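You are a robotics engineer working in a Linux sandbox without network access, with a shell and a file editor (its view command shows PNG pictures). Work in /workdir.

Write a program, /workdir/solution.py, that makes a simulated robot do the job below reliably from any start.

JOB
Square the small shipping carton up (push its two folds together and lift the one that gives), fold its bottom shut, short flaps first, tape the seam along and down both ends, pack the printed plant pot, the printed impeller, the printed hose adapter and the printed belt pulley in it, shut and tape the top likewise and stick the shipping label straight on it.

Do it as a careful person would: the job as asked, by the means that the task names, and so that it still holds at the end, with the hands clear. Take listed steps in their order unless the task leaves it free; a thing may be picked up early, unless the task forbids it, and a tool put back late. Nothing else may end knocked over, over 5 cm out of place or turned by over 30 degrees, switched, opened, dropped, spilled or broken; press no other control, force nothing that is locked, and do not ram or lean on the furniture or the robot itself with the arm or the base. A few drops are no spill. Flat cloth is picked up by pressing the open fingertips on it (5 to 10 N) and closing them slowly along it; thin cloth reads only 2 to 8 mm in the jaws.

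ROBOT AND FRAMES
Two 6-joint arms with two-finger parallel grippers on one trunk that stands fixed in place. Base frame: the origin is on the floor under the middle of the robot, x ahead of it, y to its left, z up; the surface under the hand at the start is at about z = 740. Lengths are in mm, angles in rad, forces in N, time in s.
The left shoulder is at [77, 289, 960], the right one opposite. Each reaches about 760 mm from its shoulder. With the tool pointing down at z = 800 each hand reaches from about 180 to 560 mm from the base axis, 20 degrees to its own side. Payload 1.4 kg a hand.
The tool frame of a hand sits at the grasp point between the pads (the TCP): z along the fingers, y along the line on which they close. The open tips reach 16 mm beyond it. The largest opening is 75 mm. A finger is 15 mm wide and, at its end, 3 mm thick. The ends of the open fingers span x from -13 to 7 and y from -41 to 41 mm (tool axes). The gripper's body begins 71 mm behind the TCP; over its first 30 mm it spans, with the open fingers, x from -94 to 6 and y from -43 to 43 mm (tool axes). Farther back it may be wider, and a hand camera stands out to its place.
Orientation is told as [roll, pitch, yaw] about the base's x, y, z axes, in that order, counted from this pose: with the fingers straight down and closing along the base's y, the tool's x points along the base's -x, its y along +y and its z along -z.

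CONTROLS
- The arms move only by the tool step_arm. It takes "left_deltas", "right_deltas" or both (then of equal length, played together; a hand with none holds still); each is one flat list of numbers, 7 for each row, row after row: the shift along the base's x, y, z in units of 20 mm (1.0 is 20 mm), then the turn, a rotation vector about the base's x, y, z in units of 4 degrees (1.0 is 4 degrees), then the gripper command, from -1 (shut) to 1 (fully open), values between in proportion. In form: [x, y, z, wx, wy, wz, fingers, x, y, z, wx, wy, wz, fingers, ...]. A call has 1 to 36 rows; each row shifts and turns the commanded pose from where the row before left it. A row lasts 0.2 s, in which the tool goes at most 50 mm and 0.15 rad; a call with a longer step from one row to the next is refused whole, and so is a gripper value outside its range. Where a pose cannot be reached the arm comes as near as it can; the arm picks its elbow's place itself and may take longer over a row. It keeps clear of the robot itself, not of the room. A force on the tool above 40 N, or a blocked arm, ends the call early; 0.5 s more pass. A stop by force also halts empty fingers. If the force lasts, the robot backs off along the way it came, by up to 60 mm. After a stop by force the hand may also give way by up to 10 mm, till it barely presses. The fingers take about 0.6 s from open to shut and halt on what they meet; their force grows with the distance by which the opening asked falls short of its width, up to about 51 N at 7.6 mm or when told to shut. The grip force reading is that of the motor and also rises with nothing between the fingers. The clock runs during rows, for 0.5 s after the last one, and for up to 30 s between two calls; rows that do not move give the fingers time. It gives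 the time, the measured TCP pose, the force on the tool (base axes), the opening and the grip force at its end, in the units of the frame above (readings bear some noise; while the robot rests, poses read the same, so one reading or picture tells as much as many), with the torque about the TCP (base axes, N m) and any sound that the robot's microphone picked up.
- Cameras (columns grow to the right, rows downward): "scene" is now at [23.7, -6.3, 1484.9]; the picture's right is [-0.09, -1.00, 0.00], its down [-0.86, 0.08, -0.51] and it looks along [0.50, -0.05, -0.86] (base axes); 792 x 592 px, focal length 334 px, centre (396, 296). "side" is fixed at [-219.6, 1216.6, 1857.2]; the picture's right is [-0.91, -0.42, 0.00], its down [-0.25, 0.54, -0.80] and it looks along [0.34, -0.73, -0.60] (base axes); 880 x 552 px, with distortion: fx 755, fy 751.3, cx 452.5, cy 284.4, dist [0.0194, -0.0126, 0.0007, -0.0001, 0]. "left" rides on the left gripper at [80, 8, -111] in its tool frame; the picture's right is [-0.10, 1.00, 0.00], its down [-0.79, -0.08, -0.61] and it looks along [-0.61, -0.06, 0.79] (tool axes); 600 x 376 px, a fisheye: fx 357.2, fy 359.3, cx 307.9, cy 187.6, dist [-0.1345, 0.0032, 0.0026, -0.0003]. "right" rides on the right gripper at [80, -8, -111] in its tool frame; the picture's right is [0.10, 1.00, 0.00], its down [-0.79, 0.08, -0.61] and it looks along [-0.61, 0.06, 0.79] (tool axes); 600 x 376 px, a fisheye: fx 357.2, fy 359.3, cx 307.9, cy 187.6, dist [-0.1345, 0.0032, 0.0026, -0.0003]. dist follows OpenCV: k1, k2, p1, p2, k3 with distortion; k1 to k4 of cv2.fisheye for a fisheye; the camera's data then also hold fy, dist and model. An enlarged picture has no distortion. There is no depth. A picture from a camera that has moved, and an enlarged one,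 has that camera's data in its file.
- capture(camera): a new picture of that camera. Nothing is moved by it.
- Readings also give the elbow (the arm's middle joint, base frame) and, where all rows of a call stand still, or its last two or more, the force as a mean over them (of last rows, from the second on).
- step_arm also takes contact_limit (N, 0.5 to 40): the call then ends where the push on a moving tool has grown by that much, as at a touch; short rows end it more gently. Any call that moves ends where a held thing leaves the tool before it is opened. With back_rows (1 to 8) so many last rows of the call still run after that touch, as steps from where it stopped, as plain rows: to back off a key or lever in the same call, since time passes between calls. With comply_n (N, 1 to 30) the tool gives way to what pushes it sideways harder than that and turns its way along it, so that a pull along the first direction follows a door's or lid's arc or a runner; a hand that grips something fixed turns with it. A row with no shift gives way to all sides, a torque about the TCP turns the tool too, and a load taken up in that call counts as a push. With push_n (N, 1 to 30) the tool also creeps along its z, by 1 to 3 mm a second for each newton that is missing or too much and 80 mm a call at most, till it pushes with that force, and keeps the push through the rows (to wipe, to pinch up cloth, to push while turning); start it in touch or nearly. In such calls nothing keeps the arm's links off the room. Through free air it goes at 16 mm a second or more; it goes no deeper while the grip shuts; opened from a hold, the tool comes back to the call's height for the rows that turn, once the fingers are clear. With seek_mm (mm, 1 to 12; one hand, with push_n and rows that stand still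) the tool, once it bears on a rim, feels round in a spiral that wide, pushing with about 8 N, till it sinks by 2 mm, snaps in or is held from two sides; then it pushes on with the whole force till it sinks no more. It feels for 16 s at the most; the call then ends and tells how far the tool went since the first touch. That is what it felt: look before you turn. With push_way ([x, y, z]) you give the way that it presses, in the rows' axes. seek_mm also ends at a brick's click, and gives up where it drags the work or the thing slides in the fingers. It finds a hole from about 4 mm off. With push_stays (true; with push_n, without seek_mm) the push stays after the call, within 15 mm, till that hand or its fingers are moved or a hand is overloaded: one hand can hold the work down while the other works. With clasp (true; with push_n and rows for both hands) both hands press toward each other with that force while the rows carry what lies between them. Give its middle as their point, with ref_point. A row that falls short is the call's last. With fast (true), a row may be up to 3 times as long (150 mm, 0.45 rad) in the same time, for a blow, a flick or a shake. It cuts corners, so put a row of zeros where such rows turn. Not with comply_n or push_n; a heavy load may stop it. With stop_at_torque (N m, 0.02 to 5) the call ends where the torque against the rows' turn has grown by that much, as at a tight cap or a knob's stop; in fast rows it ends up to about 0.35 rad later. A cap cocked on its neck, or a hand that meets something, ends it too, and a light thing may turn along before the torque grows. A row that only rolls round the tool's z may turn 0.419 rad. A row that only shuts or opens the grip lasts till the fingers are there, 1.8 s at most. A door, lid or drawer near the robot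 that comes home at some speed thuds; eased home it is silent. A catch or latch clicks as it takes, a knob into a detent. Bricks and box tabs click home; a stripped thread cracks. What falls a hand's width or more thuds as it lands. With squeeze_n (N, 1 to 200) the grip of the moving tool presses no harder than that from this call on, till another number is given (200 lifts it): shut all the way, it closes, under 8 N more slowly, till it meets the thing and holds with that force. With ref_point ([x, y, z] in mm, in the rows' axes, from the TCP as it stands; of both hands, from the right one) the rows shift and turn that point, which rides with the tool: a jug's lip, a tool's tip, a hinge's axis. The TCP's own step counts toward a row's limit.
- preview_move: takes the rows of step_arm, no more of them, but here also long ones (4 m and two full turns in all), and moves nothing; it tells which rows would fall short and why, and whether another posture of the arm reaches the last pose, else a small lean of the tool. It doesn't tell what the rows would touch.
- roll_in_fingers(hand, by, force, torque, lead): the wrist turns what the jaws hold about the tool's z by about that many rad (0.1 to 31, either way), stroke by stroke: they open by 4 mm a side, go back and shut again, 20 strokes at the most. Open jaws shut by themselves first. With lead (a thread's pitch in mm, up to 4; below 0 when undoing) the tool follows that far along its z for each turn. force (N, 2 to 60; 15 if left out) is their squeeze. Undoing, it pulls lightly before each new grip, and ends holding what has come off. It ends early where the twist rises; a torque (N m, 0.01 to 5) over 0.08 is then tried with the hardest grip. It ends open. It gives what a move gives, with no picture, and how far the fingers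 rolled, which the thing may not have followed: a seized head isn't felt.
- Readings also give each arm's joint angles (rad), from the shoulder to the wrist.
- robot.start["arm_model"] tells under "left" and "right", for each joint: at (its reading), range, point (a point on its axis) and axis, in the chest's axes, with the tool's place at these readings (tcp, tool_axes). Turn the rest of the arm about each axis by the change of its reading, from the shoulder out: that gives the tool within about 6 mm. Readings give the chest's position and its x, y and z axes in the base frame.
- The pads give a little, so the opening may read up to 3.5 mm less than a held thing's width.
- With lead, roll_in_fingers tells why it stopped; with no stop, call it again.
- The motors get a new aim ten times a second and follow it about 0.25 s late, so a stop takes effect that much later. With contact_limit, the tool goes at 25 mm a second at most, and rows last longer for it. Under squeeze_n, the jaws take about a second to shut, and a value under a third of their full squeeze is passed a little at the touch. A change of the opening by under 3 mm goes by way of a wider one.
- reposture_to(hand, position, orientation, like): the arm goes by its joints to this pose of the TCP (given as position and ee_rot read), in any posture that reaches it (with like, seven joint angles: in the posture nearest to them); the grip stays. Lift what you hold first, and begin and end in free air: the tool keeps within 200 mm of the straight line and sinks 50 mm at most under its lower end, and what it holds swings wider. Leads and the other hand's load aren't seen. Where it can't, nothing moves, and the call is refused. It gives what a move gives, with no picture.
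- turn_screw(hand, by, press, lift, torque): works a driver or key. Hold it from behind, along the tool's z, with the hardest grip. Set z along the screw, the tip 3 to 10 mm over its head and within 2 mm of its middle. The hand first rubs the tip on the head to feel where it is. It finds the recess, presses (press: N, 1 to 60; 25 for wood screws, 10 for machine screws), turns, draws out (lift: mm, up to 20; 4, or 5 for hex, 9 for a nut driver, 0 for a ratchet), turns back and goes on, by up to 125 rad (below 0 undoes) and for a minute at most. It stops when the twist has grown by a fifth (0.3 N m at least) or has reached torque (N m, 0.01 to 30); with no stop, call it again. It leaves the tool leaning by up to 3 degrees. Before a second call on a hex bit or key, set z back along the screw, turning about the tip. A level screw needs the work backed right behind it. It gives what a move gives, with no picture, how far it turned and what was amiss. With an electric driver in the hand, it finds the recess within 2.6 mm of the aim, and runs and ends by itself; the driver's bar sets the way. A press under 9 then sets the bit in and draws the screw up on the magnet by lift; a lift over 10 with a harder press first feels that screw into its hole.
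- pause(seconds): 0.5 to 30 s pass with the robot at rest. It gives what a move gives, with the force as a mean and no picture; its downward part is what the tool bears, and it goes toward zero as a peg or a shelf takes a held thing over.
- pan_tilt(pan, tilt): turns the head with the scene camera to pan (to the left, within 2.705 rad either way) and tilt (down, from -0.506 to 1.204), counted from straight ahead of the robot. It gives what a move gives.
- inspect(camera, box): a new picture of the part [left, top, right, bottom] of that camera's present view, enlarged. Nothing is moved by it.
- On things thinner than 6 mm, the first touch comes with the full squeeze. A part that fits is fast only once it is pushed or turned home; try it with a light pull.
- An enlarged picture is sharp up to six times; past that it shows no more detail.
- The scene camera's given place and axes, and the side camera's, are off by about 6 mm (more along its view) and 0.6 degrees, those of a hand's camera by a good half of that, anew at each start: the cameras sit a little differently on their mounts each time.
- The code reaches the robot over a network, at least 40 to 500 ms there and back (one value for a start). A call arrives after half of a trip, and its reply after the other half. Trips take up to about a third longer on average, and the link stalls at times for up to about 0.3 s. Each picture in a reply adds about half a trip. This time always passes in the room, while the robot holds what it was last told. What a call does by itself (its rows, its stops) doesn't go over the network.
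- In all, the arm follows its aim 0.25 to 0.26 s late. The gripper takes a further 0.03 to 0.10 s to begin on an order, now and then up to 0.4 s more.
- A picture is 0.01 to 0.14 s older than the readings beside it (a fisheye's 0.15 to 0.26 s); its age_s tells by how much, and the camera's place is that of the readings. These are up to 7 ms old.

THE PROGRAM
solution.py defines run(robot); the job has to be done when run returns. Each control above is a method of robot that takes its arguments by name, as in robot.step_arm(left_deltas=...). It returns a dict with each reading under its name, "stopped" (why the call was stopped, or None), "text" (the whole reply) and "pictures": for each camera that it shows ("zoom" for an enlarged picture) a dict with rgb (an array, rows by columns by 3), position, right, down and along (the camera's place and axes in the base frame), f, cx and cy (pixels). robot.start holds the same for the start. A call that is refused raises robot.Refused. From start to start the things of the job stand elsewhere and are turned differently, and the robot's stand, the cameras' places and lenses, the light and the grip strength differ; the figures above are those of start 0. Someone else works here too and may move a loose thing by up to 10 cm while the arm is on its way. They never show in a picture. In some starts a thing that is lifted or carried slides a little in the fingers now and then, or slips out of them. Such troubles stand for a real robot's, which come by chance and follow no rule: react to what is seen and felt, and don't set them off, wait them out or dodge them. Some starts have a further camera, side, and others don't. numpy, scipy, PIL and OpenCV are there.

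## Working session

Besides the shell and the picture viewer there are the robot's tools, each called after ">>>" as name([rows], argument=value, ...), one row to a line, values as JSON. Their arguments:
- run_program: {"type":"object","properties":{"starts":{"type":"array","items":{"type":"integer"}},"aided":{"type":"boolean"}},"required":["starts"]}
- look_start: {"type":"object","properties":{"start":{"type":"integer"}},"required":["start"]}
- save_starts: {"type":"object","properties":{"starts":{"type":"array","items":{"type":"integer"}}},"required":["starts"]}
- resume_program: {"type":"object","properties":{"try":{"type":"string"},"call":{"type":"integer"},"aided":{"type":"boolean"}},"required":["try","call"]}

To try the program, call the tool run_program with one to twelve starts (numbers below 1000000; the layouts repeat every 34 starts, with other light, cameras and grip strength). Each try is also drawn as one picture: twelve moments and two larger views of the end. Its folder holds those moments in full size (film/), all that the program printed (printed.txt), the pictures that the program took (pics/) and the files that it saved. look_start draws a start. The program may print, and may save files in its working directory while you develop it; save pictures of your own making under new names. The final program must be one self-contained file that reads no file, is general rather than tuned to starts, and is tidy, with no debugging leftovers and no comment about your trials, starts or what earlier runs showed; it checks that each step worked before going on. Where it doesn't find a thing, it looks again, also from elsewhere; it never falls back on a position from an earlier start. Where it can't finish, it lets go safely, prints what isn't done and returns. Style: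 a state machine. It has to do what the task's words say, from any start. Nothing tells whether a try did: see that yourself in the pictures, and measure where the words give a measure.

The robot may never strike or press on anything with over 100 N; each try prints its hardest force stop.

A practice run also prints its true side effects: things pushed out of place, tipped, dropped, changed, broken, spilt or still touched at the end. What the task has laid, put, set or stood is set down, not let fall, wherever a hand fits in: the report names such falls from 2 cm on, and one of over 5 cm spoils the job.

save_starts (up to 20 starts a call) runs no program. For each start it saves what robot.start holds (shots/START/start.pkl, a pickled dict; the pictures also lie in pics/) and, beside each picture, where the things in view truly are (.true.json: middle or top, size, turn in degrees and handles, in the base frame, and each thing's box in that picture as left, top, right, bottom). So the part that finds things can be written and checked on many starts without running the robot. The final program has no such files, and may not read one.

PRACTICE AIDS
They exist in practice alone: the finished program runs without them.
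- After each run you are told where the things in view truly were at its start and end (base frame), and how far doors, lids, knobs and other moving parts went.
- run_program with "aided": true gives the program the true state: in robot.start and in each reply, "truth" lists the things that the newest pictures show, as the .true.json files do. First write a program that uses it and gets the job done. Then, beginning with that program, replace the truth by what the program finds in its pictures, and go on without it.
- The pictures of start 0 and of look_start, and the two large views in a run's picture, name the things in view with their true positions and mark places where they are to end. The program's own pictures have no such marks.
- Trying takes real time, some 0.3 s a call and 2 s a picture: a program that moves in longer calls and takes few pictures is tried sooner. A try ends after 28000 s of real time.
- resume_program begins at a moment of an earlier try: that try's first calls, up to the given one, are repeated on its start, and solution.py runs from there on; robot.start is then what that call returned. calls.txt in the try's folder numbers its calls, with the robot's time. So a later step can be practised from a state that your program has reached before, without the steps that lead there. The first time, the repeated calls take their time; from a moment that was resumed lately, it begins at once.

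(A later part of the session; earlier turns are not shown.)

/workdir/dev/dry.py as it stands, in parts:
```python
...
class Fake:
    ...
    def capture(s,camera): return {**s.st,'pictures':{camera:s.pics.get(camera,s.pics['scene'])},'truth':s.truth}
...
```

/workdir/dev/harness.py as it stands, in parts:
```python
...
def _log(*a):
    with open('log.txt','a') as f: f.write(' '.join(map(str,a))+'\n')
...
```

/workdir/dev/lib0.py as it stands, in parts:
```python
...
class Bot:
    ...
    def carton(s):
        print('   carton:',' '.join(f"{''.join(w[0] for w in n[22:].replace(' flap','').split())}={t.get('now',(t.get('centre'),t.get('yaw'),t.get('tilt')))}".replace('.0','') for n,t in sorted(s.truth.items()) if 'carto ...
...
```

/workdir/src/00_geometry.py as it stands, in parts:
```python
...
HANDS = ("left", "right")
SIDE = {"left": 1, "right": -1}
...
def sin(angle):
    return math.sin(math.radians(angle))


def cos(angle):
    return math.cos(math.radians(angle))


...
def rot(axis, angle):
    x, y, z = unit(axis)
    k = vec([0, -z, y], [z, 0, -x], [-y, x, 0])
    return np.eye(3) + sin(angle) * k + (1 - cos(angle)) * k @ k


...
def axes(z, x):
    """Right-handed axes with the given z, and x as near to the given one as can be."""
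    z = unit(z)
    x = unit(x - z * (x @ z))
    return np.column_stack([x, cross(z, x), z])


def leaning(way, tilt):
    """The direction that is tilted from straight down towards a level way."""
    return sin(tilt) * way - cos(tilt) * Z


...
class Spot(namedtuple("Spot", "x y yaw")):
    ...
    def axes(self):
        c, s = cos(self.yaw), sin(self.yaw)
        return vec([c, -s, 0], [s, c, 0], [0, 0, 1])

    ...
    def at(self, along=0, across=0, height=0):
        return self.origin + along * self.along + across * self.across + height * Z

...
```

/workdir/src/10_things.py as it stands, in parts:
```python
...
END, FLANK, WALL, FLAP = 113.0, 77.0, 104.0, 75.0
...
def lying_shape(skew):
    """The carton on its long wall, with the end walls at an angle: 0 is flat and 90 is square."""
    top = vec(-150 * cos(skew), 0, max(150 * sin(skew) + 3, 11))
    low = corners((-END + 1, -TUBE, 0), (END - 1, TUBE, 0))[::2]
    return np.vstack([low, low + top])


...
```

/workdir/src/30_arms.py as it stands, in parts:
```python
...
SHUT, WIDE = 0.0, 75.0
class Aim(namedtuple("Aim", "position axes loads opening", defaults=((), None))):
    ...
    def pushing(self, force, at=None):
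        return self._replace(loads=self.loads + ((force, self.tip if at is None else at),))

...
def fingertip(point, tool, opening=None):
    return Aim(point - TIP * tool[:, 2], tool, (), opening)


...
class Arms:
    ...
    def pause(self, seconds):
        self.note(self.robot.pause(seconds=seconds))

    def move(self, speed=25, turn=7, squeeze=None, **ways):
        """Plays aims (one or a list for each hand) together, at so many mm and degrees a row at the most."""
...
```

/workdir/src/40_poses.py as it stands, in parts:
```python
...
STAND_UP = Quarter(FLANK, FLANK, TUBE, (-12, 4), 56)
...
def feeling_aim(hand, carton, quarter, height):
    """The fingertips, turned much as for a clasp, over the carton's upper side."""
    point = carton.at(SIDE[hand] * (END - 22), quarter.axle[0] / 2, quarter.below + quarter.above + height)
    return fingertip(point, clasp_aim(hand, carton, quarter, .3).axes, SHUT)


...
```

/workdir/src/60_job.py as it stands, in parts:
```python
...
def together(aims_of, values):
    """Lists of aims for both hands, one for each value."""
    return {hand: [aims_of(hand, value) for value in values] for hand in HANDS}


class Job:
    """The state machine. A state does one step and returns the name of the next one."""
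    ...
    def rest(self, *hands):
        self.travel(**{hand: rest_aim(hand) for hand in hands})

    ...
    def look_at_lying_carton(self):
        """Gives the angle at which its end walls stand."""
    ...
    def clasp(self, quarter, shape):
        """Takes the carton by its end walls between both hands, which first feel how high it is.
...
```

```bash
cd /workdir && cat lg; ls runs | tail -8; ./lg 071 "" | grep -v "tou |" | sed 's/ [bflr][btw]=.*//' | cut -c1-170 | head -60; grep "step #" runs/*071*/log.txt | tail -12 | cut -c1-220
```

```text
#!/bin/bash
# lg run_number [start] [from pattern]
for d in /workdir/runs/$1_*${2}; do echo "=== $d"; grep -v '^  File\|^    \s*[~^a-zJ]' $d/log.txt | sed -n "/${3:-.}/,\$p" | cut -c1-190; done
067_start3
067_start5
067_start6
067_start9
068_start9
069_start9
070_start9
071_start9
=== /workdir/runs/071_start9
resumed /workdir/runs/070_start9/snap_068_recover.pkl 0.0 recover
== recover call 68
#70 135s let_go:102 m |l 395,300,1219 e1,0,-1 F-1,-1,-1 w0.0
   > resync left 1,0,-1 -> 1,0,-1 time_s: 136.2 left_position: [379.1, 300.1, 1222.9] left_ee_
#72 137s let_go:102 m |r 393,-300,1220 e-1,0,0 F0,0,2 w0.0
   > resync right -1,0,0 -> -1,0,0 time_s: 137.9 left_position: [379.1, 300.0, 1223.0] left_ee_
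== stand_up call 73
   > fit_carton #74 414,-14,88 [] q0.92 | C 437,-13,742 y-91.0 t0 in 392,-13,819
   > find_posture #74 lying
   > view #75 C 437,-13,742 y-91.0 t0 in 392,-13,819
   > fit_carton #75 437,-14,89 [91.6] q0.99 | C 437,-13,742 y-91.0 t0 in 392,-13,819
   > fit_carton #75 438,19,90 [78.7] q0.96 | C 437,-13,742 y-91.0 t0 in 392,-13,819
   > fit_carton #75 437,-13,89 [91.2] q0.99 | C 437,-13,742 y-91.0 t0 in 392,-13,819
#76 142s clasp:415 m |l 434,79,936 e2,2,2 F0,0,2 w0.0 |r 433,-107,936 e3,-2,2 F5,0,0 w0.0
   > fit_carton #77 437,-14,89 [] q0.99 | C 437,-13,742 y-91.0 t0 in 392,-13,819
#78 145s clasp:417 m |l 436,77,892 e3,0,4 F0,0,2 w0.0 |r 437,-101,913 e7,4,25 F0,-1,6 w0.0
#79 146s clasp:417 m |l 437,75,892 e4,-2,10 F-5,1,3 w0.0 |r 431,-101,914 e1,4,11 F-1,0,0 w0.0
#80 148s clasp:418 m |l 428,123,909 e1,0,-2 F4,-1,-1 w0.0 |r 424,-150,931 e0,1,-3 F2,0,0 w0.0
   > step #81 C 437,-13,742 y-91.0 t0 in 392,-13,818
#82 150s clasp:418 m |l 428,124,816 e1,1,2 F0,-1,4 w0.0 |r 422,-151,837 e-1,0,0 F0,1,4 w56.1
   > step #83 C 437,-13,742 y-91.0 t0 in 392,-13,818
#84 152s clasp:423 m |l 431,99,814 e4,8,0 F-1,4,3 w0.0 |r 430,-128,837 e6,-9,0 F1,-5,1 w56.1
#85 153s quarter_tu:439 m |l 423,97,825 e-4,-2,-5 F1,4,-3 w0.0 |r 426,-128,848 e2,-1,-4 F1,-4,-4 w56.1
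   > step #86 C 435,-8,750 y-88.0 t3 in 395,-10,829
#87 156s quarter_tu:439 m |l 389,126,886 e-4,-2,-6 F-1,4,-2 w0.0 |r 390,-99,909 e-2,-1,-4 F-7,-4,-1 w56.1
   > step #88 C 359,19,817 y-87.0 t37 in 369,19,905
#89 158s quarter_tu:439 m |l 361,145,915 e-6,-8,3 F-7,-3,-1 w0.0 |r 365,-67,939 e-3,6,5 F-5,-2,0 w56.1
   > step #90 C 318,33,902 y-67.0 t100 in 395,62,933
#91 160s quarter_tu:439 m |l 369,142,897 e-5,-12,7 F-6,-2,1 w0.0 |r 374,-63,923 e0,10,10 F6,0,0 w56.1
   > step #92 C 345,35,866 y-61.0 t90 in 412,73,911
#93 162s quarter_tu:440 m |l 371,141,877 e-3,-12,10 F1,0,2 w0.0 |r 374,-63,902 e0,10,12 F1,0,2 w56.1
   > step #94 C 346,35,866 y-61.0 t90 in 413,73,911
#95 164s unclasp:428 m |l 372,180,872 e-2,-2,0 F-4,-2,0 w0.0 |r 373,-101,896 e-1,1,1 F-3,2,-1 w56.1
   > step #96 C 346,34,866 y-61.0 t90 in 414,71,911
#97 170s unclasp:429 m |l 393,300,1216 e0,0,-4 F0,2,-1 w0.0 |r 393,-302,1218 e-1,-2,-2 F2,1,5 w56.1
== stand_up call 97
   > fit_carton #98 437,44,95 [] q0.83 | C 346,34,866 y-61.0 t90 in 414,71,911
   > find_posture #98 open
== fold_short_flaps call 98
== stopped
   > step #81 C 437,-13,742 y-91.0 t0 in 392,-13,818 bb=0 bt=0 bw=88 lb=0 lt=0 lw=91 rb=0 rt=0 rw=91
   > step #83 C 437,-13,742 y-91.0 t0 in 392,-13,818 bb=0 bw=88 lb=0 lt=0 lw=91 rb=0 rt=0 rw=91
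   > step #86 C 435,-8,750 y-88.0 t3 in 395,-10,829 bb=0 bw=94 fb=0 lb=0 lt=0 lw=85 rb=0 rt=0 rw=85
   > step #88 C 359,19,817 y-87.0 t37 in 369,19,905 bb=0 bw=95 fb=0 lb=0 lt=0 lw=84 rb=0 rt=0 rw=84
   > step #90 C 318,33,902 y-67.0 t100 in 395,62,933 bb=0 bw=109 fb=0 lb=0 lt=0 lw=71 rb=0 rt=0 rw=71
   > step #92 C 345,35,866 y-61.0 t90 in 412,73,911 bb=0 bw=115 fb=0 lb=0 lt=0 lw=64 rb=0 rt=0 rw=64
   > step #94 C 346,35,866 y-61.0 t90 in 413,73,911 bw=115 fb=0 ft=0 lb=0 lt=0 lw=64 rb=0 rt=0 rw=64
   > step #96 C 346,34,866 y-61.0 t90 in 414,71,911 bw=114 fb=0 lb=0 lt=0 lw=65 rb=0 rt=0 rw=65
```

```bash
cd /workdir && cat src/20_vision.py
```

```text
# ---------------------------------------------------------------- pictures

# Colours after white balance: hue from, hue to, saturation from, to, brightness from, to (the table's is 1).
COLOURS = {"purple": (245, 295, .3, 1, .08, 2), "red": (345, 12, .42, 1, .12, 2), "green": (95, 160, .3, 1, .08, 2),
           "yellow": (38, 58, .5, 1, .2, 2), "orange": (18, 37, .56, 1, .15, 2), "brown": (18, 44, .2, .56, .12, 1.6),
           "card": (18, 44, .2, 1, .1, 1.8), "pink": (345, 18, .15, .42, .12, 2),
           "black": (0, 360, 0, 1, 0, .22), "slate": (0, 360, 0, .3, 0, .55),
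           "grey": (0, 360, 0, .14, .42, 2), "paper": (0, 360, 0, .17, .6, 2),
           "tan": (18, 52, .1, 1, .1, 1.8), "navy": (195, 255, .1, .55, .08, .8)}


class View:
    """A picture with its camera; mount is the camera's small error in place (mm) and turn (degrees), in its own axes."""

    def __init__(self, picture, mount=np.zeros(6), white=None):
        given = np.column_stack([picture[k] for k in ("right", "down", "along")])
        self.position = vec(picture["position"]) + given @ mount[:3]
        self.axes = given @ Rotation.from_rotvec(np.radians(mount[3:])).as_matrix()
        self.focal = vec(picture["f"], picture.get("fy", picture["f"]))
        self.centre = vec(picture["cx"], picture["cy"]) - .5
        self.rgb = np.asarray(picture["rgb"], np.float32)
        self.size = self.rgb.shape[:2]
        self.white = white
        self.seen = np.ones(self.size, np.uint8)
        self.hsv = None

    def pixels(self, points):
        local = (points - self.position) @ self.axes
        return self.centre + self.focal * local[..., :2] / np.maximum(local[..., 2:], 1)

    def on_level(self, pixels, z):
        slopes = (np.asarray(pixels, float) - self.centre) / self.focal
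        rays = slopes @ self.axes[:, :2].T + self.axes[:, 2]
        return self.position + rays * (z - self.position[2]) / rays[..., 2:]

    def sample(self, image, points):
        """The image's values where the points (rows by columns by 3) show; NaN outside of it."""
        at = self.pixels(points).astype(np.float32)
        return cv2.remap(np.asarray(image, np.float32), at[..., 0], at[..., 1], cv2.INTER_LINEAR, borderValue=(np.nan,) * 3)

    def find_white(self):
        """The table's colour: the middle one of the bright, colourless pixels that show the table's level."""
        grid = np.stack(np.meshgrid(np.arange(200., 750, 8), np.arange(-450., 450, 8), [TABLE]), -1)[:, :, 0]
        colours = self.sample(self.rgb, grid).reshape(-1, 3)
        colours = colours[np.isfinite(colours).all(1)]
        plain = colours[colours.min(1) > .72 * colours.max(1)]
        if len(plain) < 20:
            return np.full(3, 140, np.float32)
        return np.median(plain[plain.sum(1) > .6 * np.percentile(plain.sum(1), 85)], 0)

    def colour(self, *names):
        if self.hsv is None:
            white = self.find_white() if self.white is None else self.white
            self.hsv = cv2.split(cv2.cvtColor(cv2.GaussianBlur(self.rgb, (0, 0), .7) / white, cv2.COLOR_RGB2HSV))
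        hue, saturation, value = self.hsv
        mask = np.zeros(self.size, bool)
        for h0, h1, s0, s1, v0, v1 in (COLOURS[name] for name in names):
            mask |= ((hue - h0) % 360 <= (h1 - h0 if h1 > h0 else h1 + 360 - h0)) & (saturation >= s0) & (saturation <= s1) \
                & (value >= v0) & (value <= v1)
        return mask

    def silhouette(self, bodies):
        """The mask of some convex bodies, each given by its points."""
        mask = np.zeros(self.size, np.uint8)
        for body in bodies:
            hull = cv2.convexHull(np.clip(self.pixels(body) * 16, -1e6, 1e6).astype(np.int32))
            cv2.fillConvexPoly(mask, hull, 1, cv2.LINE_8, 4)
        return mask

    def hide(self, bodies):
        self.seen[self.silhouette(bodies) > 0] = 0

    def hide_spheres(self, spheres, grown=10):
        depths = (spheres[:, :3] - self.position) @ self.axes[:, 2]
        for (u, v), depth, radius in zip(self.pixels(spheres[:, :3]), depths, spheres[:, 3]):
            if depth > 60 and abs(u) + abs(v) < 1e4:
                stretch = math.hypot(1, norm((vec(u, v) - self.centre) / self.focal))
                cv2.circle(self.seen, (int(u), int(v)), int((radius + grown) * stretch * self.focal[0] / depth), 0, -1)

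    def evidence(self, mask, neutral=None):
        """+1 where the mask is set, -1 where it is not, and 0 where nothing can be told."""
        votes = np.where(mask, 1, -1).astype(np.float32) * self.seen
        return votes if neutral is None else votes * (mask | ~neutral)

    def blobs(self, mask, z, least_area):
        """The middles of the mask's patches on a level, largest first."""
        _, _, stats, middles = cv2.connectedComponentsWithStats((mask & (self.seen > 0)).astype(np.uint8))
        found = []
        for area, middle in sorted(zip(stats[1:, 4], map(tuple, middles[1:])), reverse=True)[:30]:
            point = self.on_level(middle, z)
            if area * (norm(point - self.position) / self.focal[0]) ** 2 > least_area:
                found.append(point)
        return found


class Match:
    """Fits a model to a picture. The model gives, for its parameters, a list of convex bodies for each evidence."""

    def __init__(self, view, model, *evidences):
        self.view, self.model, self.evidences = view, model, evidences

    def score(self, values):
        return sum(cv2.mean(evidence, mask)[0] * cv2.countNonZero(mask)
                   for evidence, mask in zip(self.evidences, map(self.view.silhouette, self.model(values))))

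    def best(self, guesses, step):
        values = vec(max(guesses, key=self.score))
        for scale in (1, .3):
            simplex = np.vstack([values, values + np.diag(vec(step) * scale)])
            values = minimize(lambda v: -self.score(v), values, method="Nelder-Mead",
                              options=dict(initial_simplex=simplex, xatol=.2, fatol=2, maxfev=70 * len(values))).x
        return values

    def quality(self, values):
        """The share of the model's visible silhouette that has the right colour; 0 where little of it shows."""
        masks = [self.view.silhouette(bodies) > 0 for bodies in self.model(values)]
        votes = np.concatenate([evidence[mask] for evidence, mask in zip(self.evidences, masks)])
        return float((votes > 0).sum() / max(np.count_nonzero(votes), .35 * len(votes), 1))

    def spill(self, values):
        """The share of a rim round the silhouette that has the model's colour too."""
        mask = self.view.silhouette(self.model(values)[0])
        width = max(3, int(.2 * math.sqrt(mask.sum())))
        rim = cv2.dilate(mask, np.ones((2 * width + 1,) * 2, np.uint8)) > cv2.dilate(mask, np.ones((3, 3), np.uint8))
        return float((self.evidences[0][rim] > 0).mean()) if rim.any() else 1.0


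def find_mount(pictures):
    """The head camera's error, from where the edges of the robot's own dark plate show."""
    rim = [(PLATE_FRONT, PLATE_SIDE, PLATE_TOP), (PLATE_FRONT, -PLATE_SIDE, PLATE_TOP),
           (PLATE_BACK, -PLATE_SIDE, PLATE_TOP), (PLATE_BACK, PLATE_SIDE, PLATE_TOP)]
    points = np.vstack([np.linspace(a, b, 34)[1:-1] for a, b in zip(rim, rim[1:] + rim[:1])])
    outward = np.repeat([X, -Y, -X, Y], 32, 0)
    cameras = [{**picture, "rgb": np.zeros((1, 1, 3))} for picture in pictures]
    mount = np.zeros(6)
    for reach, noise in ((28, 4), (10, 1.5), (5, .8)):
        edges = []
        for picture in pictures:
            view = View(picture, mount)
            lines = points[:, None] + np.arange(-reach - 4, reach + 4.1, .5)[:, None] * outward[:, None]
            red = cv2.GaussianBlur(view.sample(view.rgb[..., 0], lines), (9, 1), 1.5)
            brighter = np.nan_to_num((red[:, 8:] - red[:, :-8]) / (red[:, :-8] + 25)) > .3
            good = np.isfinite(red).all(1) & brighter.any(1)
            at = np.nan_to_num((red[:, 5:-3] - red[:, 3:-5]) * brighter).argmax(1) + 4
            edges.append((good, view.pixels(lines[np.arange(len(at)), at])[good]))

        def misfit(trial):
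            gaps = [((View(camera, trial).on_level(pixels, PLATE_TOP) - points[good]) * outward[good]).sum(1)
                    for camera, (good, pixels) in zip(cameras, edges)]
            return np.concatenate(gaps + [trial / vec(4, 4, 8, .4, .4, .4)])

        mount = least_squares(misfit, mount, loss="cauchy", f_scale=noise).x
    return mount


def find_bench(view):
    """The spot where the yellow line meets the table's front edge, with x along the line."""
    grid = np.stack(np.meshgrid(np.arange(150., 1150, 2), np.arange(-700., 900, 2), [TABLE]), -1)[:, :, 0]
    yellow = (np.nan_to_num(view.sample(view.colour("yellow"), grid)) > .4).astype(np.uint8)
    lines = cv2.HoughLines(yellow, 1, math.pi / 360, 90)
    if lines is None:
        return None
    offset, angle = lines[0, 0]
    rows, columns = np.nonzero(yellow)
    on_line = np.abs(columns * math.cos(angle) + rows * math.sin(angle) - offset) < 7
    dx, dy, x, y = cv2.fitLine(grid[rows[on_line], columns[on_line], :2].astype(np.float32), cv2.DIST_HUBER, 0, .01, .01)[:, 0]
    line = Spot(float(x), float(y), wrap(azimuth((dx, dy)), 180))
    ahead = np.arange(-700., 0, 1)
    strip = line.put(np.stack(np.meshgrid(ahead, np.arange(-750., 0, 10), [0.]), -1)[:, :, 0])
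    grey = np.nan_to_num(view.sample(view.colour("grey"), strip)) > .5
    grey &= strip[..., 0] > view.on_level(view.pixels(vec(PLATE_FRONT, 0, PLATE_TOP)), TABLE)[0]
    first = [ahead[row.argmax()] for row in cv2.erode(grey.astype(np.uint8), np.ones((1, 7), np.uint8)) if row.any()]
    if len(first) < 10:
        return None
    return Spot(*line.at(np.percentile(first, 30) - 6)[:2], line.yaw)


def work_top(bench, height=0):
    """The part of the table on which the job's things stand."""
    return bench.put(corners((3, -1010, 0), (620, 75, height)))


def find_gun(view, bench):
    inside = view.silhouette([work_top(bench)]) > 0
    roll = view.evidence(view.colour("orange", "red") & inside, view.colour("black"))
    handle, roller = view.evidence(view.colour("red") & inside), view.evidence(view.colour("black", "tan"))

    def model(v):
        return [[Spot(*v).put(body + GUN_HALF * Z)] for body in (GUN_ROLL, GUN_HANDLE, GUN_ROLLER)]

    match = Match(view, model, roll, handle, roller)
    for middle in view.blobs(view.colour("orange") & inside, TABLE + 35, 3000)[:3]:
        guesses = [(*(middle + shift * X - rot(Z, yaw) @ vec(33, 11, 0))[:2], yaw) for yaw in range(-180, 180, 8) for shift in (0, 20)]
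        values = match.best(guesses, (8, 8, 4))
        if match.quality(values) > .75:
            return Spot(*values)
    return None


def refine_gun(view, gun, height=None):
    """The gun's spot as a hand's camera sees it, on a table of that height, or None where it is not about there."""
    def model(v):
        return [[Spot(*v).put(body + (GUN_HALF + (height or 0)) * Z)] for body in (GUN_ROLL, GUN_HANDLE)]

    hand = view.colour("black", "slate")
    match = Match(view, model, view.evidence(view.colour("card", "red"), hand), view.evidence(view.colour("red"), hand))
    values = match.best([(gun.x + x, gun.y + y, gun.yaw) for x in (-12, 0, 12) for y in (-12, 0, 12)], (6, 6, 3))
    return Spot(*values) if match.quality(values) > .6 else None


def refine_grip(view, tool, grip):
    """How the gun leans sideways in a hand, from where its roll and its tape show, or None where they do not."""
    def model(v):
        turn = tool.axes @ (rot(Y, v[0]) @ rot(Z, v[1]) @ grip.axes).T
        return [[tool.position + (body - grip.position) @ turn.T for body in (GUN_ROLL, GUN_TAPE)]]

    view.seen[:] = 1
    match = Match(view, model, view.evidence(view.colour("orange", "red"), view.colour("black", "slate", "brown", "pink")))
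    values = match.best([(lean, pitch) for lean in (-6, 0, 6) for pitch in (-6, 0, 6)], (3, 3))
    return grip._replace(axes=rot(Y, values[0]) @ grip.axes) if match.quality(values) > .8 else None


def part_match(view, part, mask):
    """A part's model: its place, and optionally how high it seems to stand."""
    drums = [drum(0, 0, *d) for d in part.drums]
    return Match(view, lambda v: [[body + (v[0], v[1], TABLE + sum(v[2:])) for body in drums]], view.evidence(mask, view.colour("black")))


def find_part(view, part, bench):
    mask = view.colour(part.colour) & (view.silhouette([work_top(bench)]) > 0)
    match = part_match(view, part, mask)
    width = int(28 * view.focal[0] / (view.position[2] - TABLE)) | 1
    found = []
    for middle in view.blobs(cv2.blur(mask.astype(np.float32), (width, width)) > .6, TABLE + part_size(part)[1] / 2, 20)[:6]:
        values = match.best([middle[:2]], (6, 6))
        found.append((match.quality(values) - match.spill(values), *values))
    return Spot(*max(found)[1:], 0) if found and max(found)[0] > .6 else None


def refine_part(view, part, spot, height=None):
    """A part's spot as a hand's camera sees it, or None where it is not about there.

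    How far off it is follows from its size and from the table's height, which may have been felt.
    """
    match = part_match(view, part, view.colour(part.colour))
    values = match.best([(spot.x + x, spot.y + y, z) for x in range(-30, 31, 15) for y in range(-30, 31, 15) for z in (-8, 8, 24)], (6, 6, 6))
    if match.quality(values) < .85 or match.spill(values) > .15:
        return None
    ray = values + (TABLE + part_size(part)[1] / 2) * Z - view.position
    height, doubt = (0, 9) if height is None else (height, 4)
    stretch = ray[2] * (height - values[2]) / (ray[2] ** 2 + (doubt / .035) ** 2)
    return Spot(*(values + stretch * ray)[:2], 0)


def find_board(view, bench):
    match = Match(view, lambda v: [board_pictures(Spot(*v))], view.evidence(view.colour("tan")))
    guesses = [(*bench.at(ahead, right)[:2], bench.yaw) for ahead in range(240, 540, 25) for right in range(250, 700, 25)]
    values = match.best(guesses, (15, 15, 5))
    return Spot(*values) if match.quality(values) > .6 else None


def find_flat(view, bench):
    """The flat carton; the slots between the flaps of its upper layer tell which way round it lies."""
    brown = view.colour("brown")
    match = Match(view, lambda v: [[Spot(*v).put(corners(FLAT_LOW, FLAT_HIGH))]], view.evidence(brown, view.colour("black")))
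    middle_offset = (FLAT_LOW[0] + FLAT_HIGH[0]) / 2
    solid = cv2.morphologyEx(brown.astype(np.uint8), cv2.MORPH_CLOSE, np.ones((7, 7), np.uint8))
    solid = cv2.morphologyEx(solid, cv2.MORPH_OPEN, np.ones((9, 9), np.uint8)) > 0
    for middle in view.blobs(solid & (view.silhouette([work_top(bench)]) > 0), TABLE + 10, 15000)[:2]:
        guesses = [(*(middle + shift * X - middle_offset * heading(yaw))[:2], yaw) for yaw in range(0, 180, 6) for shift in (-15, 10)]
        values = match.best(guesses, (10, 10, 4))
        if match.quality(values) > .93 and match.spill(values) < .2:
            one = Spot(*values)
            other = Spot(*one.at(2 * middle_offset)[:2], wrap(one.yaw + 180))
            slots = vec([[(FLAT_SLOT + dx, side * y, 10) for dx in range(-8, 9)] for y in range(62, 118, 5) for side in (1, -1)])
            return min(one, other, key=lambda spot: np.nanmean(view.sample(view.hsv[2], spot.put(slots)).min(1)))
    return None


def find_label(view, bench):
    """The label on its dark feeder: its middle, with x towards its free end."""
    dark = view.colour("navy", "black") & (view.silhouette([work_top(bench, 80)]) > 0) & (view.seen > 0)
    speck = np.ones((int(view.focal[0] / 220) | 1,) * 2, np.uint8)
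    dark = cv2.morphologyEx(dark.astype(np.uint8), cv2.MORPH_OPEN, speck)
    patches = cv2.findContours(cv2.morphologyEx(dark, cv2.MORPH_CLOSE, speck, iterations=3), cv2.RETR_EXTERNAL, cv2.CHAIN_APPROX_SIMPLE)[0]
    paper = cv2.morphologyEx((view.hsv[2] > .8).astype(np.uint8), cv2.MORPH_CLOSE, speck, iterations=3) > 0
    label = LABEL + vec(LABEL_AHEAD, 0, LABEL_HEIGHT)
    for hull in sorted(map(cv2.convexHull, patches), key=cv2.contourArea, reverse=True)[:4]:
        feeder = cv2.fillConvexPoly(np.zeros(view.size, np.uint8), hull, 1) > 0
        match = Match(view, lambda v: [[Spot(*v).put(FEEDER)], [Spot(*v).put(label)]], view.evidence(feeder), view.evidence(paper))
        for middle in view.blobs(feeder, TABLE + 40, 12000):
            values = match.best([(*middle[:2], yaw) for yaw in range(-180, 180, 8)], (8, 8, 5))
            if match.quality(values) > .85 and match.spill(values) < .1:
                return Spot(*Spot(*values).at(LABEL_AHEAD)[:2], wrap(values[2]))
    return None


def refine_label(view, carton, label, height=1, dip=0):
    """The label's spot, seen against the carton's top, or None where it is not about there.

    Its free end is so high over that top; from there it dips by an angle and sags further.
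    """
    def model(v):
        angles = dip + (v[3] * vec(0, .4, .75, .95, 1) if dip else np.zeros(5))
        line = (LABEL_LENGTH / 2, 0, UPRIGHT + height) + np.cumsum([0 * X] + [leaning(-X, 90 - angle) for angle in angles], 0) * LABEL_LENGTH / 5
        edges = Spot(*v[:3]).put(line[:, None] + LABEL_WIDTH / 2 * vec(Y, -Y))
        return [[np.vstack(pair) for pair in zip(edges, edges[1:])]]

    view.seen = view.silhouette([carton.put(corners((4 - END, 4 - FLANK, UPRIGHT), (END - 4, FLANK - 4, UPRIGHT)))])
    match = Match(view, model, view.evidence(view.colour("paper"), view.colour("black", "slate", "grey")))
    values = match.best([(label.x + x, label.y + y, label.yaw, 15) for x in (-20, 0, 20) for y in (-20, 0, 20)], (6, 6, 5, 8))
    return Spot(*values[:3]) if match.quality(values) > .8 else None


def fit_carton(view, guess, shape, extra=(), reach=0):
    """Fits shape(*extra) to the picture near a guess; gives its spot, the extra values and the fit's quality."""
    match = Match(view, lambda v: [[Spot(*v[:3]).put(body) for body in shape(*v[3:])]], view.evidence(view.colour("card"), view.colour("black")))
    shifts = np.arange(-reach, reach + 1, 25) if reach else (-18, 0, 18)
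    guesses = [(guess.x + x, guess.y + y, guess.yaw + yaw, *extra) for x in shifts for y in shifts for yaw in ((-20, 0, 20) if reach else (0,))]
    values = match.best(guesses, (8, 8, 4) + (8,) * len(extra))
    return Spot(*values[:3]), values[3:], match.quality(values) - match.spill(values)


def find_posture(view, guess, depth, height):
    """About where the squared carton is, and which way up, by where its dark inside or its tape shows."""
    spot, _, quality = fit_carton(view, guess, lambda: [corners((-END, -depth / 2, 0), (END, depth / 2, height))], (), 100)
    top = view.silhouette([spot.put(corners((-95, -65, height), (95, 65, height)))]) & view.seen > 0
    near = view.silhouette([spot.put(corners((-95, depth / 2, 20), (95, depth / 2, 150)))]) & view.seen > 0
    if quality < .6 or min(top.sum(), near.sum()) < 100:
        raise Trouble("the carton was not found")
    _, saturation, value = view.hsv
    if np.percentile(value[top], 12) < .55 * np.percentile(value[top], 90):
        return spot, "open"
    stripes = [np.percentile(saturation[face], 88) - np.percentile(saturation[face], 25) for face in (top, near)]
    return spot, "upside down" if stripes[0] > .11 else "backwards" if stripes[1] > .11 else "lying"


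def taped_share(view, carton, top):
    """The share of the seam on which the deeper colour of the tape shows."""
    view.colour()
    lines = [[(along, across, top - 3) for along in range(-95, 96, 5)] for across in (-54, 0, 54)]
    near, seam, far = np.nan_to_num(view.sample(view.hsv[1], carton.put(lines)))
    return float((seam > np.median([near, far]) + .1).mean())


class Eyes:
    """The head's camera, corrected by its mount's error, and the hands' cameras."""

    def __init__(self, robot, arms):
        self.robot, self.arms = robot, arms
        self.mount, self.white, self.camera = np.zeros(6), None, None

    def picture(self, pan, tilt):
        self.arms.note(self.robot.pan_tilt(pan=pan, tilt=tilt))
        picture = self.robot.capture(camera="scene")["pictures"]["scene"]
        self.camera = View(picture)
        return picture

    def calibrate(self):
        pictures = [self.picture(0, tilt) for tilt in (1.2, 1.05)]
        self.mount = find_mount(pictures)
        self.white = View(pictures[-1], self.mount).find_white()
        return self.view(pictures[-1])

    def view(self, picture):
        view = View(picture, self.mount, self.white)
        for hand in HANDS:
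            view.hide_spheres(self.arms.spheres(hand))
        return view

    def overview(self):
        return self.view(self.robot.capture(camera="scene")["pictures"]["scene"])

    def close_up(self, point, half):
        """An enlarged picture that reaches so many mm to either side of a point."""
        rows, columns = self.camera.size
        wide = min(half * self.camera.focal[0] / ((point - self.camera.position) @ self.camera.axes[:, 2]), columns / 2)
        reach = vec(wide, wide * rows / columns)
        middle = np.clip(self.camera.pixels(point), reach, vec(columns, rows) - reach)
        box = [int(v) for v in (*(middle - reach), *(middle + reach))]
        return self.view(self.robot.inspect(camera="scene", box=box)["pictures"]["zoom"])

    def from_hand(self, hand):
        self.arms.pause(.5)
        view = View(self.robot.inspect(camera=hand, box=[60, 38, 540, 338])["pictures"]["zoom"])
        colours = view.rgb[::4, ::4].reshape(-1, 3)
        plain = colours[(colours.min(1) > .72 * colours.max(1)) & (colours.max(1) > 70)]
        view.white = np.median(plain, 0) if len(plain) > 200 else self.white
        return view
```

```bash
cd /workdir && cat > dev/t1.py <<'E'
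def _tr(tag):
    _R.capture(camera='scene'); T=_R.fresh; N='small shipping carton'
    _log('   > T',tag,'t%.1f'%job.arms.reading['time_s'],T[N]['centre'],T[N].get('yaw'),T[N].get('tilt'),T.get(N+' inside',{}).get('top'),[t['now'] for n,t in sorted(T.items()) if n.startswith(N) and 'now' in t and 'wall' in n])
def _test(s):
    global clasp_aim
    for name,(slant,tilt,roll,op,force) in dict(old=(48,54,0,SHUT,5.5),rolled=(47,50,70,SHUT,5.5),opened=(48,54,0,56,5.5),low=(48,54,0,SHUT,3)).items():
        def clasp_aim(hand, carton, quarter, share, lift=0, gap=0, force=0):
            inward = -SIDE[hand] * carton.along
            tool = axes(cos(slant) * leaning(carton.across, tilt-80*share) + sin(slant) * inward, inward) @ rot(Z, SIDE[hand] * roll)
            return fingertip(carton.at(SIDE[hand] * (END + gap), 0, 77+lift), tool, op).pushing(force * inward)
        skew=s.look_at_lying_carton(); c=s.scene.carton
        h=s.clasp(STAND_UP,[lying_shape(skew)])
        _tr(name+' touch')
        s.arms.move(9,**together(lambda hand,l:h(hand,c,0,l,0,force),(0,0,30)))
        for i in range(3):
            _tr(name+' up'); s.arms.pause(2)
        s.arms.move(9,**together(lambda hand,l:h(hand,c,0,l,0,force),(0,)))
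        s.arms.move(9,**together(lambda hand,l:h(hand,c,0,0,l),(0,28)))
        s.rest(*HANDS)
    raise SystemExit
Job.stand_up=_test
E
./mk none "exec(open(\"/workdir/dev/t1.py\").read(),globals())"; cat runs/067_start9/calls.txt | sed -n 64,68p | cut -c1-100; ls runs/067_start9/snap* | tail -12
```

```text
04:11:59
64 124.2 s inspect
65 126.5 s step_arm
66 132.3 s step_arm
67 132.4 s inspect
68 132.7 s inspect
runs/067_start9/snap_092_recover.json
runs/067_start9/snap_092_recover.pkl
runs/067_start9/snap_097_stand_up.json
runs/067_start9/snap_097_stand_up.pkl
runs/067_start9/snap_099_recover.json
runs/067_start9/snap_099_recover.pkl
runs/067_start9/snap_104_stand_up.json
runs/067_start9/snap_104_stand_up.pkl
runs/067_start9/snap_106_recover.json
runs/067_start9/snap_106_recover.pkl
runs/067_start9/snap_111_stand_up.json
runs/067_start9/snap_111_stand_up.pkl
```

>>> resume_program(try="067_start9", call=66, aided=true)

```text
start 9: the program ran to its end; ended at 255 s after 67 calls; force stops 4, the hardest at 50 N; side effects: none; picture: runs/072_start9/film.png
truly, at the start (base frame, mm): small shipping carton middle [380.0, 35.0, 742.0], turned -90.0 degrees; printed plant pot middle [262.0, 386.0, 764.0], turned -70.0 degrees; small shipping carton inside top [335.0, 35.0, 818.0], turned -90.0 degrees; printed impeller middle [272.0, 264.0, 753.0], turned -128.0 degrees; printed hose adapter middle [229.0, -287.0, 759.0], turned 144.0 degrees; printed belt pulley middle [264.0, -362.0, 751.0], turned -97.0 degrees; shipping label middle [492.0, 257.0, 815.0], turned -45.0 degrees; small shipping carton back bottom flap middle [291.0, -115.0, 751.0], turned to 0.0 degrees (shut 90.0, open 0.0); small shipping carton back wall middle [380.0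, -115.0, 751.0], turned to 178.0 degrees (shut 90.0, open 0.0); small shipping carton back top flap middle [469.0, -115.0, 751.0], turned to 0.0 degrees (shut 90.0, open 0.0); small shipping carton left bottom flap middle [295.0, 70.0, 748.0], turned to 0.0 degrees (shut 90.0, open 0.0); small shipping carton left wall middle [380.0, 70.0, 748.0], turned to 2.0 degrees (shut 90.0, open 0.0); label feeder middle [511.0, 276.0, 777.0], turned -45.0 degrees; small shipping carton front bottom flap middle [291.0, 35.0, 742.0], turned to 0.0 degrees (shut 90.0, open 0.0); small shipping carton left top flap middle [465.0, 70.0, 748.0], turned to 0.0 degrees (shut 90.0, open 0.0); small shipping carton front top flap middle [469.0, 35.0, 742.0], turned to 0.0 degrees (shut 90.0, open 0.0)
truly, at the end (base frame, mm): small shipping carton middle [437.0, -13.0, 742.0], turned -91.0 degrees; printed plant pot middle [262.0, 386.0, 764.0], turned -70.0 degrees; small shipping carton inside top [392.0, -13.0, 818.0], turned -91.0 degrees; printed impeller middle [272.0, 264.0, 753.0], turned -128.0 degrees; printed hose adapter middle [463.0, -489.0, 759.0], turned -173.0 degrees; printed belt pulley middle [264.0, -362.0, 751.0], turned -97.0 degrees; shipping label middle [492.0, 257.0, 815.0], turned -45.0 degrees; small shipping carton back bottom flap middle [348.0, -9.0, 895.0], turned to 0.0 degrees (shut 90.0, open 0.0); small shipping carton back wall middle [437.0, -11.0, 895.0], turned to 89.0 degrees (shut 90.0, open 0.0); small shipping carton right bottom flap middle [350.0, -123.0, 819.0], turned to 0.0 degrees (shut 90.0, open 0.0); small shipping carton right wall middle [435.0, -124.0, 819.0], turned to 91.0 degrees (shut 90.0, open 0.0); small shipping carton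 right top flap middle [520.0, -125.0, 819.0], turned to -0.0 degrees (shut 90.0, open 0.0); small shipping carton back top flap middle [525.0, -12.0, 895.0], turned to 0.0 degrees (shut 90.0, open 0.0)
truly, parts that move: small shipping carton back bottom flap turns from 90 (shut) to 0 (open) degrees: 0 at the start, 0 to 0 on the way, 0 at the end; small shipping carton back wall turns from 90 (shut) to 0 (open) degrees: 178 at the start, 88.5 to 178 on the way, 89 at the end; small shipping carton back top flap turns from 90 (shut) to 0 (open) degrees: 0 at the start, 0 to 0 on the way, 0 at the end; small shipping carton left bottom flap turns from 90 (shut) to 0 (open) degrees: 0 at the start, 0 to 0.4 on the way, 0.4 at the end; small shipping carton left wall turns from 90 (shut) to 0 (open) degrees: 2 at the start, 2 to 91.5 on the way, 91 at the end; small shipping carton front bottom flap turns from 90 (shut) to 0 (open) degrees: 0 at the start, 0 to 0 on the way, 0 at the end; small shipping carton left top flap turns from 90 (shut) to 0 (open) degrees: 0 at the start, 0 to 0.4 on the way, 0.4 at the end; small shipping carton front top flap turns from 90 (shut) to 0 (open) degrees: 0 at the start, 0 to 0 on the way, 0 at the end
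```

```bash
cd /workdir && ./lg 072 "" | cut -c1-150 | head -20; sed -n '/^def run/,/else: job/p' dev/harness.py | head -3; cat runs/072_start9/calls.txt | sed -n 65,72p; ls runs/067_start9/snap_06*
```

```text
=== /workdir/runs/072_start9
resumed /workdir/runs/071_start9/snap_068_recover.pkl 0.0 recover
== recover call 68
#70 135s let_go:102 tra |l 395,300,1219 e1,0,-1 F-1,-1,-1 w0.0
   > resync left 1,0,-1 -> 1,0,-1 time_s: 136.2 left_position: [379.1, 300.1, 1222.9] left_ee_
#72 137s let_go:102 tra |r 393,-300,1220 e-1,0,0 F0,0,2 w0.0
   > resync right -1,0,0 -> -1,0,0 time_s: 137.9 left_position: [379.1, 300.0, 1223.0] left_ee_
== stand_up call 73
   > view #74 C 437,-13,742 y-91.0 t0 in 392,-13,819 bb=0 bt=0 bw=88 rb=0 rt=0 rw=91
   > fit_carton #74 438,-14,89 [91.5] q0.99 | C 437,-13,742 y-91.0 t0 in 392,-13,819 bb=0 bt=0 bw=88 rb=0 rt=0 rw=91
   > fit_carton #74 438,19,89 [78.7] q0.96 | C 437,-13,742 y-91.0 t0 in 392,-13,819 bb=0 bt=0 bw=88 rb=0 rt=0 rw=91
   > fit_carton #74 437,-13,89 [91.2] q0.99 | C 437,-13,742 y-91.0 t0 in 392,-13,819 bb=0 bt=0 bw=88 rb=0 rt=0 rw=91
#75 142s clasp:415 tra |l 436,79,936 e2,2,2 F-1,0,2 w0.0 |r 432,-107,936 e2,-2,2 F0,0,2 w0.0
   > fit_carton #76 437,-14,89 [] q0.99 | C 437,-13,742 y-91.0 t0 in 392,-13,819 bb=0 bt=0 bw=88 lb=0 lt=0 lw=91 rb=0 rt=0 rw=91
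#77 145s clasp:417 tou |l 438,77,896 e5,0,8 F-2,0,3 w0.0 |r 439,-101,913 e9,4,25 F-1,-1,6 w0.0
#78 146s clasp:417 tou |l 439,76,896 e5,-1,10 F0,0,3 w0.0 |r 432,-102,914 e2,3,11 F0,0,-1 w0.0
   ! stopped in row 13 (left hand): the force on the tool passed its limit at 49 N (the readings are from after the stop); the commanded pose is now t
#79 149s clasp:418 cla |l 434,123,858 e0,0,0 F-3,1,2 w0.0 |r 436,-151,839 e0,0,0 F0,0,-1 w0.0
##  stand_up: the move ended early: stopped in row 13 (left hand): the force on the tool passed its limit at 49 N (the readings are from after the sto
== recover call 79
def run(robot):
    global _R
    _R=_Rec(robot); job=None
65 126.5 s step_arm
66 132.3 s step_arm
67 134.4 s pause
68 135.4 s step_arm
69 136.2 s reposture_to
70 137.1 s step_arm
71 137.9 s reposture_to
72 138.0 s inspect
runs/067_start9/snap_066_stand_up.json
runs/067_start9/snap_066_stand_up.pkl
```

>>> resume_program(try="067_start3", call=72, aided=true)

```text
start 3: the program ran to its end; ended at 307 s after 85 calls; force stops 0; side effects: none; picture: runs/073_start3/film.png
truly, at the start (base frame, mm): small shipping carton middle [519.0, 15.0, 742.0], turned -102.0 degrees; printed plant pot middle [420.0, 312.0, 764.0], turned 91.0 degrees; small shipping carton inside top [476.0, 24.0, 818.0], turned -102.0 degrees; printed impeller middle [529.0, 199.0, 753.0], turned 3.0 degrees; printed hose adapter middle [406.0, -279.0, 759.0], turned 134.0 degrees; printed belt pulley middle [431.0, -377.0, 751.0], turned -23.0 degrees; shipping label middle [636.0, 269.0, 815.0], turned -54.0 degrees; steel thumb nut middle [450.0, 600.0, 749.0], turned -90.0 degrees; small shipping carton back bottom flap middle [402.0, -114.0, 751.0], turned to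 0.0 degrees (shut 90.0, open 0.0); cooling duct middle [455.0, 482.0, 750.0], turned -90.0 degrees; small shipping carton right bottom flap middle [399.0, -149.0, 744.0], turned to -0.0 degrees (shut 90.0, open 0.0); small shipping carton back wall middle [489.0, -132.0, 751.0], turned to 178.0 degrees (shut 90.0, open 0.0); small shipping carton front bottom flap middle [432.0, 33.0, 742.0], turned to 0.0 degrees (shut 90.0, open 0.0); silicone heater cover middle [540.0, 470.0, 751.0], turned -90.0 degrees; small shipping carton left bottom flap middle [443.0, 67.0, 748.0], turned to 0.0 degrees (shut 90.0, open 0.0); small shipping carton back top flap middle [576.0, -150.0, 751.0], turned to 0.0 degrees (shut 90.0, open 0.0)
truly, at the end (base frame, mm): small shipping carton middle [502.0, 9.0, 742.0], turned -83.0 degrees; printed plant pot middle [420.0, 312.0, 764.0], turned 91.0 degrees; small shipping carton inside top [457.0, 3.0, 818.0], turned -83.0 degrees; printed impeller middle [529.0, 199.0, 753.0], turned 3.0 degrees; printed hose adapter middle [391.0, -463.0, 759.0], turned 58.0 degrees; printed belt pulley middle [431.0, -377.0, 751.0], turned -23.0 degrees; shipping label middle [636.0, 269.0, 815.0], turned -54.0 degrees; small shipping carton back bottom flap middle [422.0, -76.0, 876.0], turned to 0.0 degrees (shut 90.0, open 0.0); small shipping carton back wall middle [511.0, -65.0, 876.0], turned to 119.7 degrees (shut 90.0, open 0.0); small shipping carton right bottom flap middle [435.0, -149.0, 808.0], turned to 0.0 degrees (shut 90.0, open 0.0)
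truly, parts that move: small shipping carton back bottom flap turns from 90 (shut) to 0 (open) degrees: 0 at the start, 0 to 0 on the way, 0 at the end; small shipping carton right bottom flap turns from 90 (shut) to 0 (open) degrees: -0 at the start, -0 to -0 on the way, 0 at the end; small shipping carton back wall turns from 90 (shut) to 0 (open) degrees: 178 at the start, 45 to 178 on the way, 119.7 at the end; small shipping carton front bottom flap turns from 90 (shut) to 0 (open) degrees: 0 at the start, -0.1 to 0.5 on the way, 0 at the end; small shipping carton left bottom flap turns from 90 (shut) to 0 (open) degrees: 0 at the start, 0 to 0.4 on the way, 0.4 at the end; small shipping carton back top flap turns from 90 (shut) to 0 (open) degrees: 0 at the start, 0 to 0 on the way, 0 at the end; small shipping carton front top flap turns from 90 (shut) to 0 (open) degrees: 0 at the start, 0 to 0.1 on the way, 0 at the end; small shipping carton left wall turns from 90 (shut) to 0 (open) degrees: 2 at the start, 2 to 135 on the way, 60.3 at the end
```

```bash
cd /workdir && ./lg 073 "" | grep "> T\|##\|EXC\|!\|resumed" | cut -c1-150
```

```text
resumed /workdir/runs/067_start3/snap_072_stand_up.pkl 0.8 stand_up
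   > T old touch t166.4 [501.0, -14.0, 742.0] -88.0 0 [456.0, -16.0, 818.0] [91.5, 88.6, 88.6]
   > T old up t168.8 [487.0, -8.0, 761.0] -85.0 8 [453.0, -13.0, 843.0] [92.6, 87.4, 87.4]
   > T old up t171.7 [487.0, -8.0, 761.0] -85.0 8 [453.0, -14.0, 843.0] [92.6, 87.4, 87.4]
   > T old up t174.7 [487.0, -8.0, 762.0] -85.0 8 [453.0, -14.0, 843.0] [92.6, 87.4, 87.4]
##  stand_up: nothing was felt where it should be
##  stand_up: nothing was felt where it should be
##  stand_up: nothing was felt where it should be
##  stand_up: nothing was felt where it should be
##  Not done: square the carton up; fold its bottom shut; tape its bottom; pack the parts; fold its top shut; tape its top; put the tape gun back; sti
```

```bash
cd /workdir && ./lg 073 "" | sed 's/ [bflr][btw]=.*//' | cut -c1-150 | sed -n 7,36p
```

```text
   > fit_carton #73 492,-10,91 [89.7] q0.96 | C 491,-13,742 y-89.0 t0 in 447,-14,819
#74 156s clasp:415 tra |l 487,78,936 e3,1,2 F0,1,3 w0.0 |r 489,-109,937 e1,-4,3 F-2,-1,1 w0.0
   > fit_carton #75 492,-14,91 [] q0.96 | C 491,-13,742 y-89.0 t0 in 447,-14,819
#76 159s clasp:417 tou |l 489,77,896 e4,0,8 F-2,0,2 w0.0 |r 495,-103,910 e8,2,22 F-2,0,4 w0.0
#77 160s clasp:417 tou |l 489,76,896 e5,-1,10 F0,0,2 w0.0 |r 491,-103,911 e4,2,11 F0,0,1 w0.0
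#78 163s clasp:418 cla |l 488,122,815 e-2,-1,0 F-2,0,3 w0.0 |r 494,-152,831 e0,-1,1 F-4,1,2 w0.0
#79 165s clasp:423 tou |l 495,101,815 e5,10,0 F-2,4,3 w0.0 |r 505,-134,828 e11,-15,-2 F-1,-5,3 w0.0
#80 166s clasp:423 tou |l 495,101,815 e5,10,0 F-1,5,2 w0.0 |r 504,-135,827 e10,-11,-3 F0,-2,-1 w0.0
   > T old touch t166.4 [501.0, -14.0, 742.0] -88.0 0 [456.0, -16.0, 818.0] [91.5, 88.6, 88.6]
#82 168s step:48 _te |l 487,103,840 e-3,-1,-5 F1,4,-3 w0.0 |r 495,-133,854 e1,0,-6 F3,-3,-4 w0.0
   > T old up t168.8 [487.0, -8.0, 761.0] -85.0 8 [453.0, -13.0, 843.0] [92.6, 87.4, 87.4]
   > T old up t171.7 [487.0, -8.0, 761.0] -85.0 8 [453.0, -14.0, 843.0] [92.6, 87.4, 87.4]
   > T old up t174.7 [487.0, -8.0, 762.0] -85.0 8 [453.0, -14.0, 843.0] [92.6, 87.4, 87.4]
#89 179s step:48 _te |l 487,102,816 e-2,-2,0 F-2,6,2 w0.0 |r 494,-133,830 e0,-1,0 F-2,-4,3 w0.0
#90 181s step:48 _te |l 490,132,813 e1,0,-2 F1,0,-2 w0.0 |r 495,-160,828 e1,0,-2 F-1,0,1 w0.0
#91 185s step:48 tra |l 396,300,1220 e2,0,0 F-1,-2,-2 w0.0 |r 395,-298,1216 e1,2,-4 F-2,-1,-6 w0.0
   > view #92 C 499,-10,742 y-85.0 t0 in 454,-14,818
   > fit_carton #92 500,-9,95 [86.5] q0.96 | C 499,-10,742 y-85.0 t0 in 454,-14,818
   > fit_carton #92 499,-5,95 [84.7] q0.96 | C 499,-10,742 y-85.0 t0 in 454,-14,818
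   > fit_carton #92 500,-9,95 [86.4] q0.96 | C 499,-10,742 y-85.0 t0 in 454,-14,818
#93 189s clasp:415 tra |l 487,84,936 e2,3,2 F-2,0,1 w0.0 |r 502,-102,936 e0,-2,2 F-4,0,0 w0.0
   > fit_carton #94 500,-9,95 [] q0.96 | C 499,-10,742 y-85.0 t0 in 454,-14,818
#95 192s clasp:417 tou |l 486,83,891 e1,2,3 F-1,0,1 w0.0 |r 507,-99,902 e5,1,14 F0,0,3 w0.0
#96 193s clasp:417 tou |l 487,83,883 e1,1,2 F0,1,2 w0.0 |r 504,-99,899 e2,1,7 F-2,0,1 w0.0
#97 194s clasp:417 tou |l 487,83,874 e2,1,1 F3,0,2 w0.0 |r 504,-99,897 e2,1,8 F-1,0,2 w0.0
#98 195s clasp:417 tou |l 487,82,866 e2,1,2 F-1,0,2 w0.0 |r 503,-99,896 e1,1,8 F0,-1,2 w0.0
##  stand_up: nothing was felt where it should be
== recover call 98
#100 199s draw_back:116 dra |l 483,87,930 e0,-1,-5 F-1,0,-3 w0.0
#101 201s draw_back:116 dra |r 500,-106,941 e-1,0,-5 F0,1,-1 w0.0
```

```bash
cd /workdir && sed -i 's/point = carton.at(SIDE\[hand\] \* (END - 22), quarter/point = carton.at(SIDE[hand] * (END - 42), quarter/' src/40_poses.py && sed -i 's/dict(old=(48,54,0,SHUT,5.5),rolled=(47,50,70,SHUT,5.5),opened=(48,54,0,56,5.5),low=(48,54,0,SHUT,3))/dict(r45=(47,50,45,SHUT,5.5),rolled=(47,50,70,SHUT,5.5),low=(48,54,0,SHUT,3),opened=(48,54,0,56,5.5))/; s/range(3)/range(2)/' dev/t1.py && ./mk none "exec(open(\"/workdir/dev/t1.py\").read(),globals())"
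```

```text
04:17:53
```

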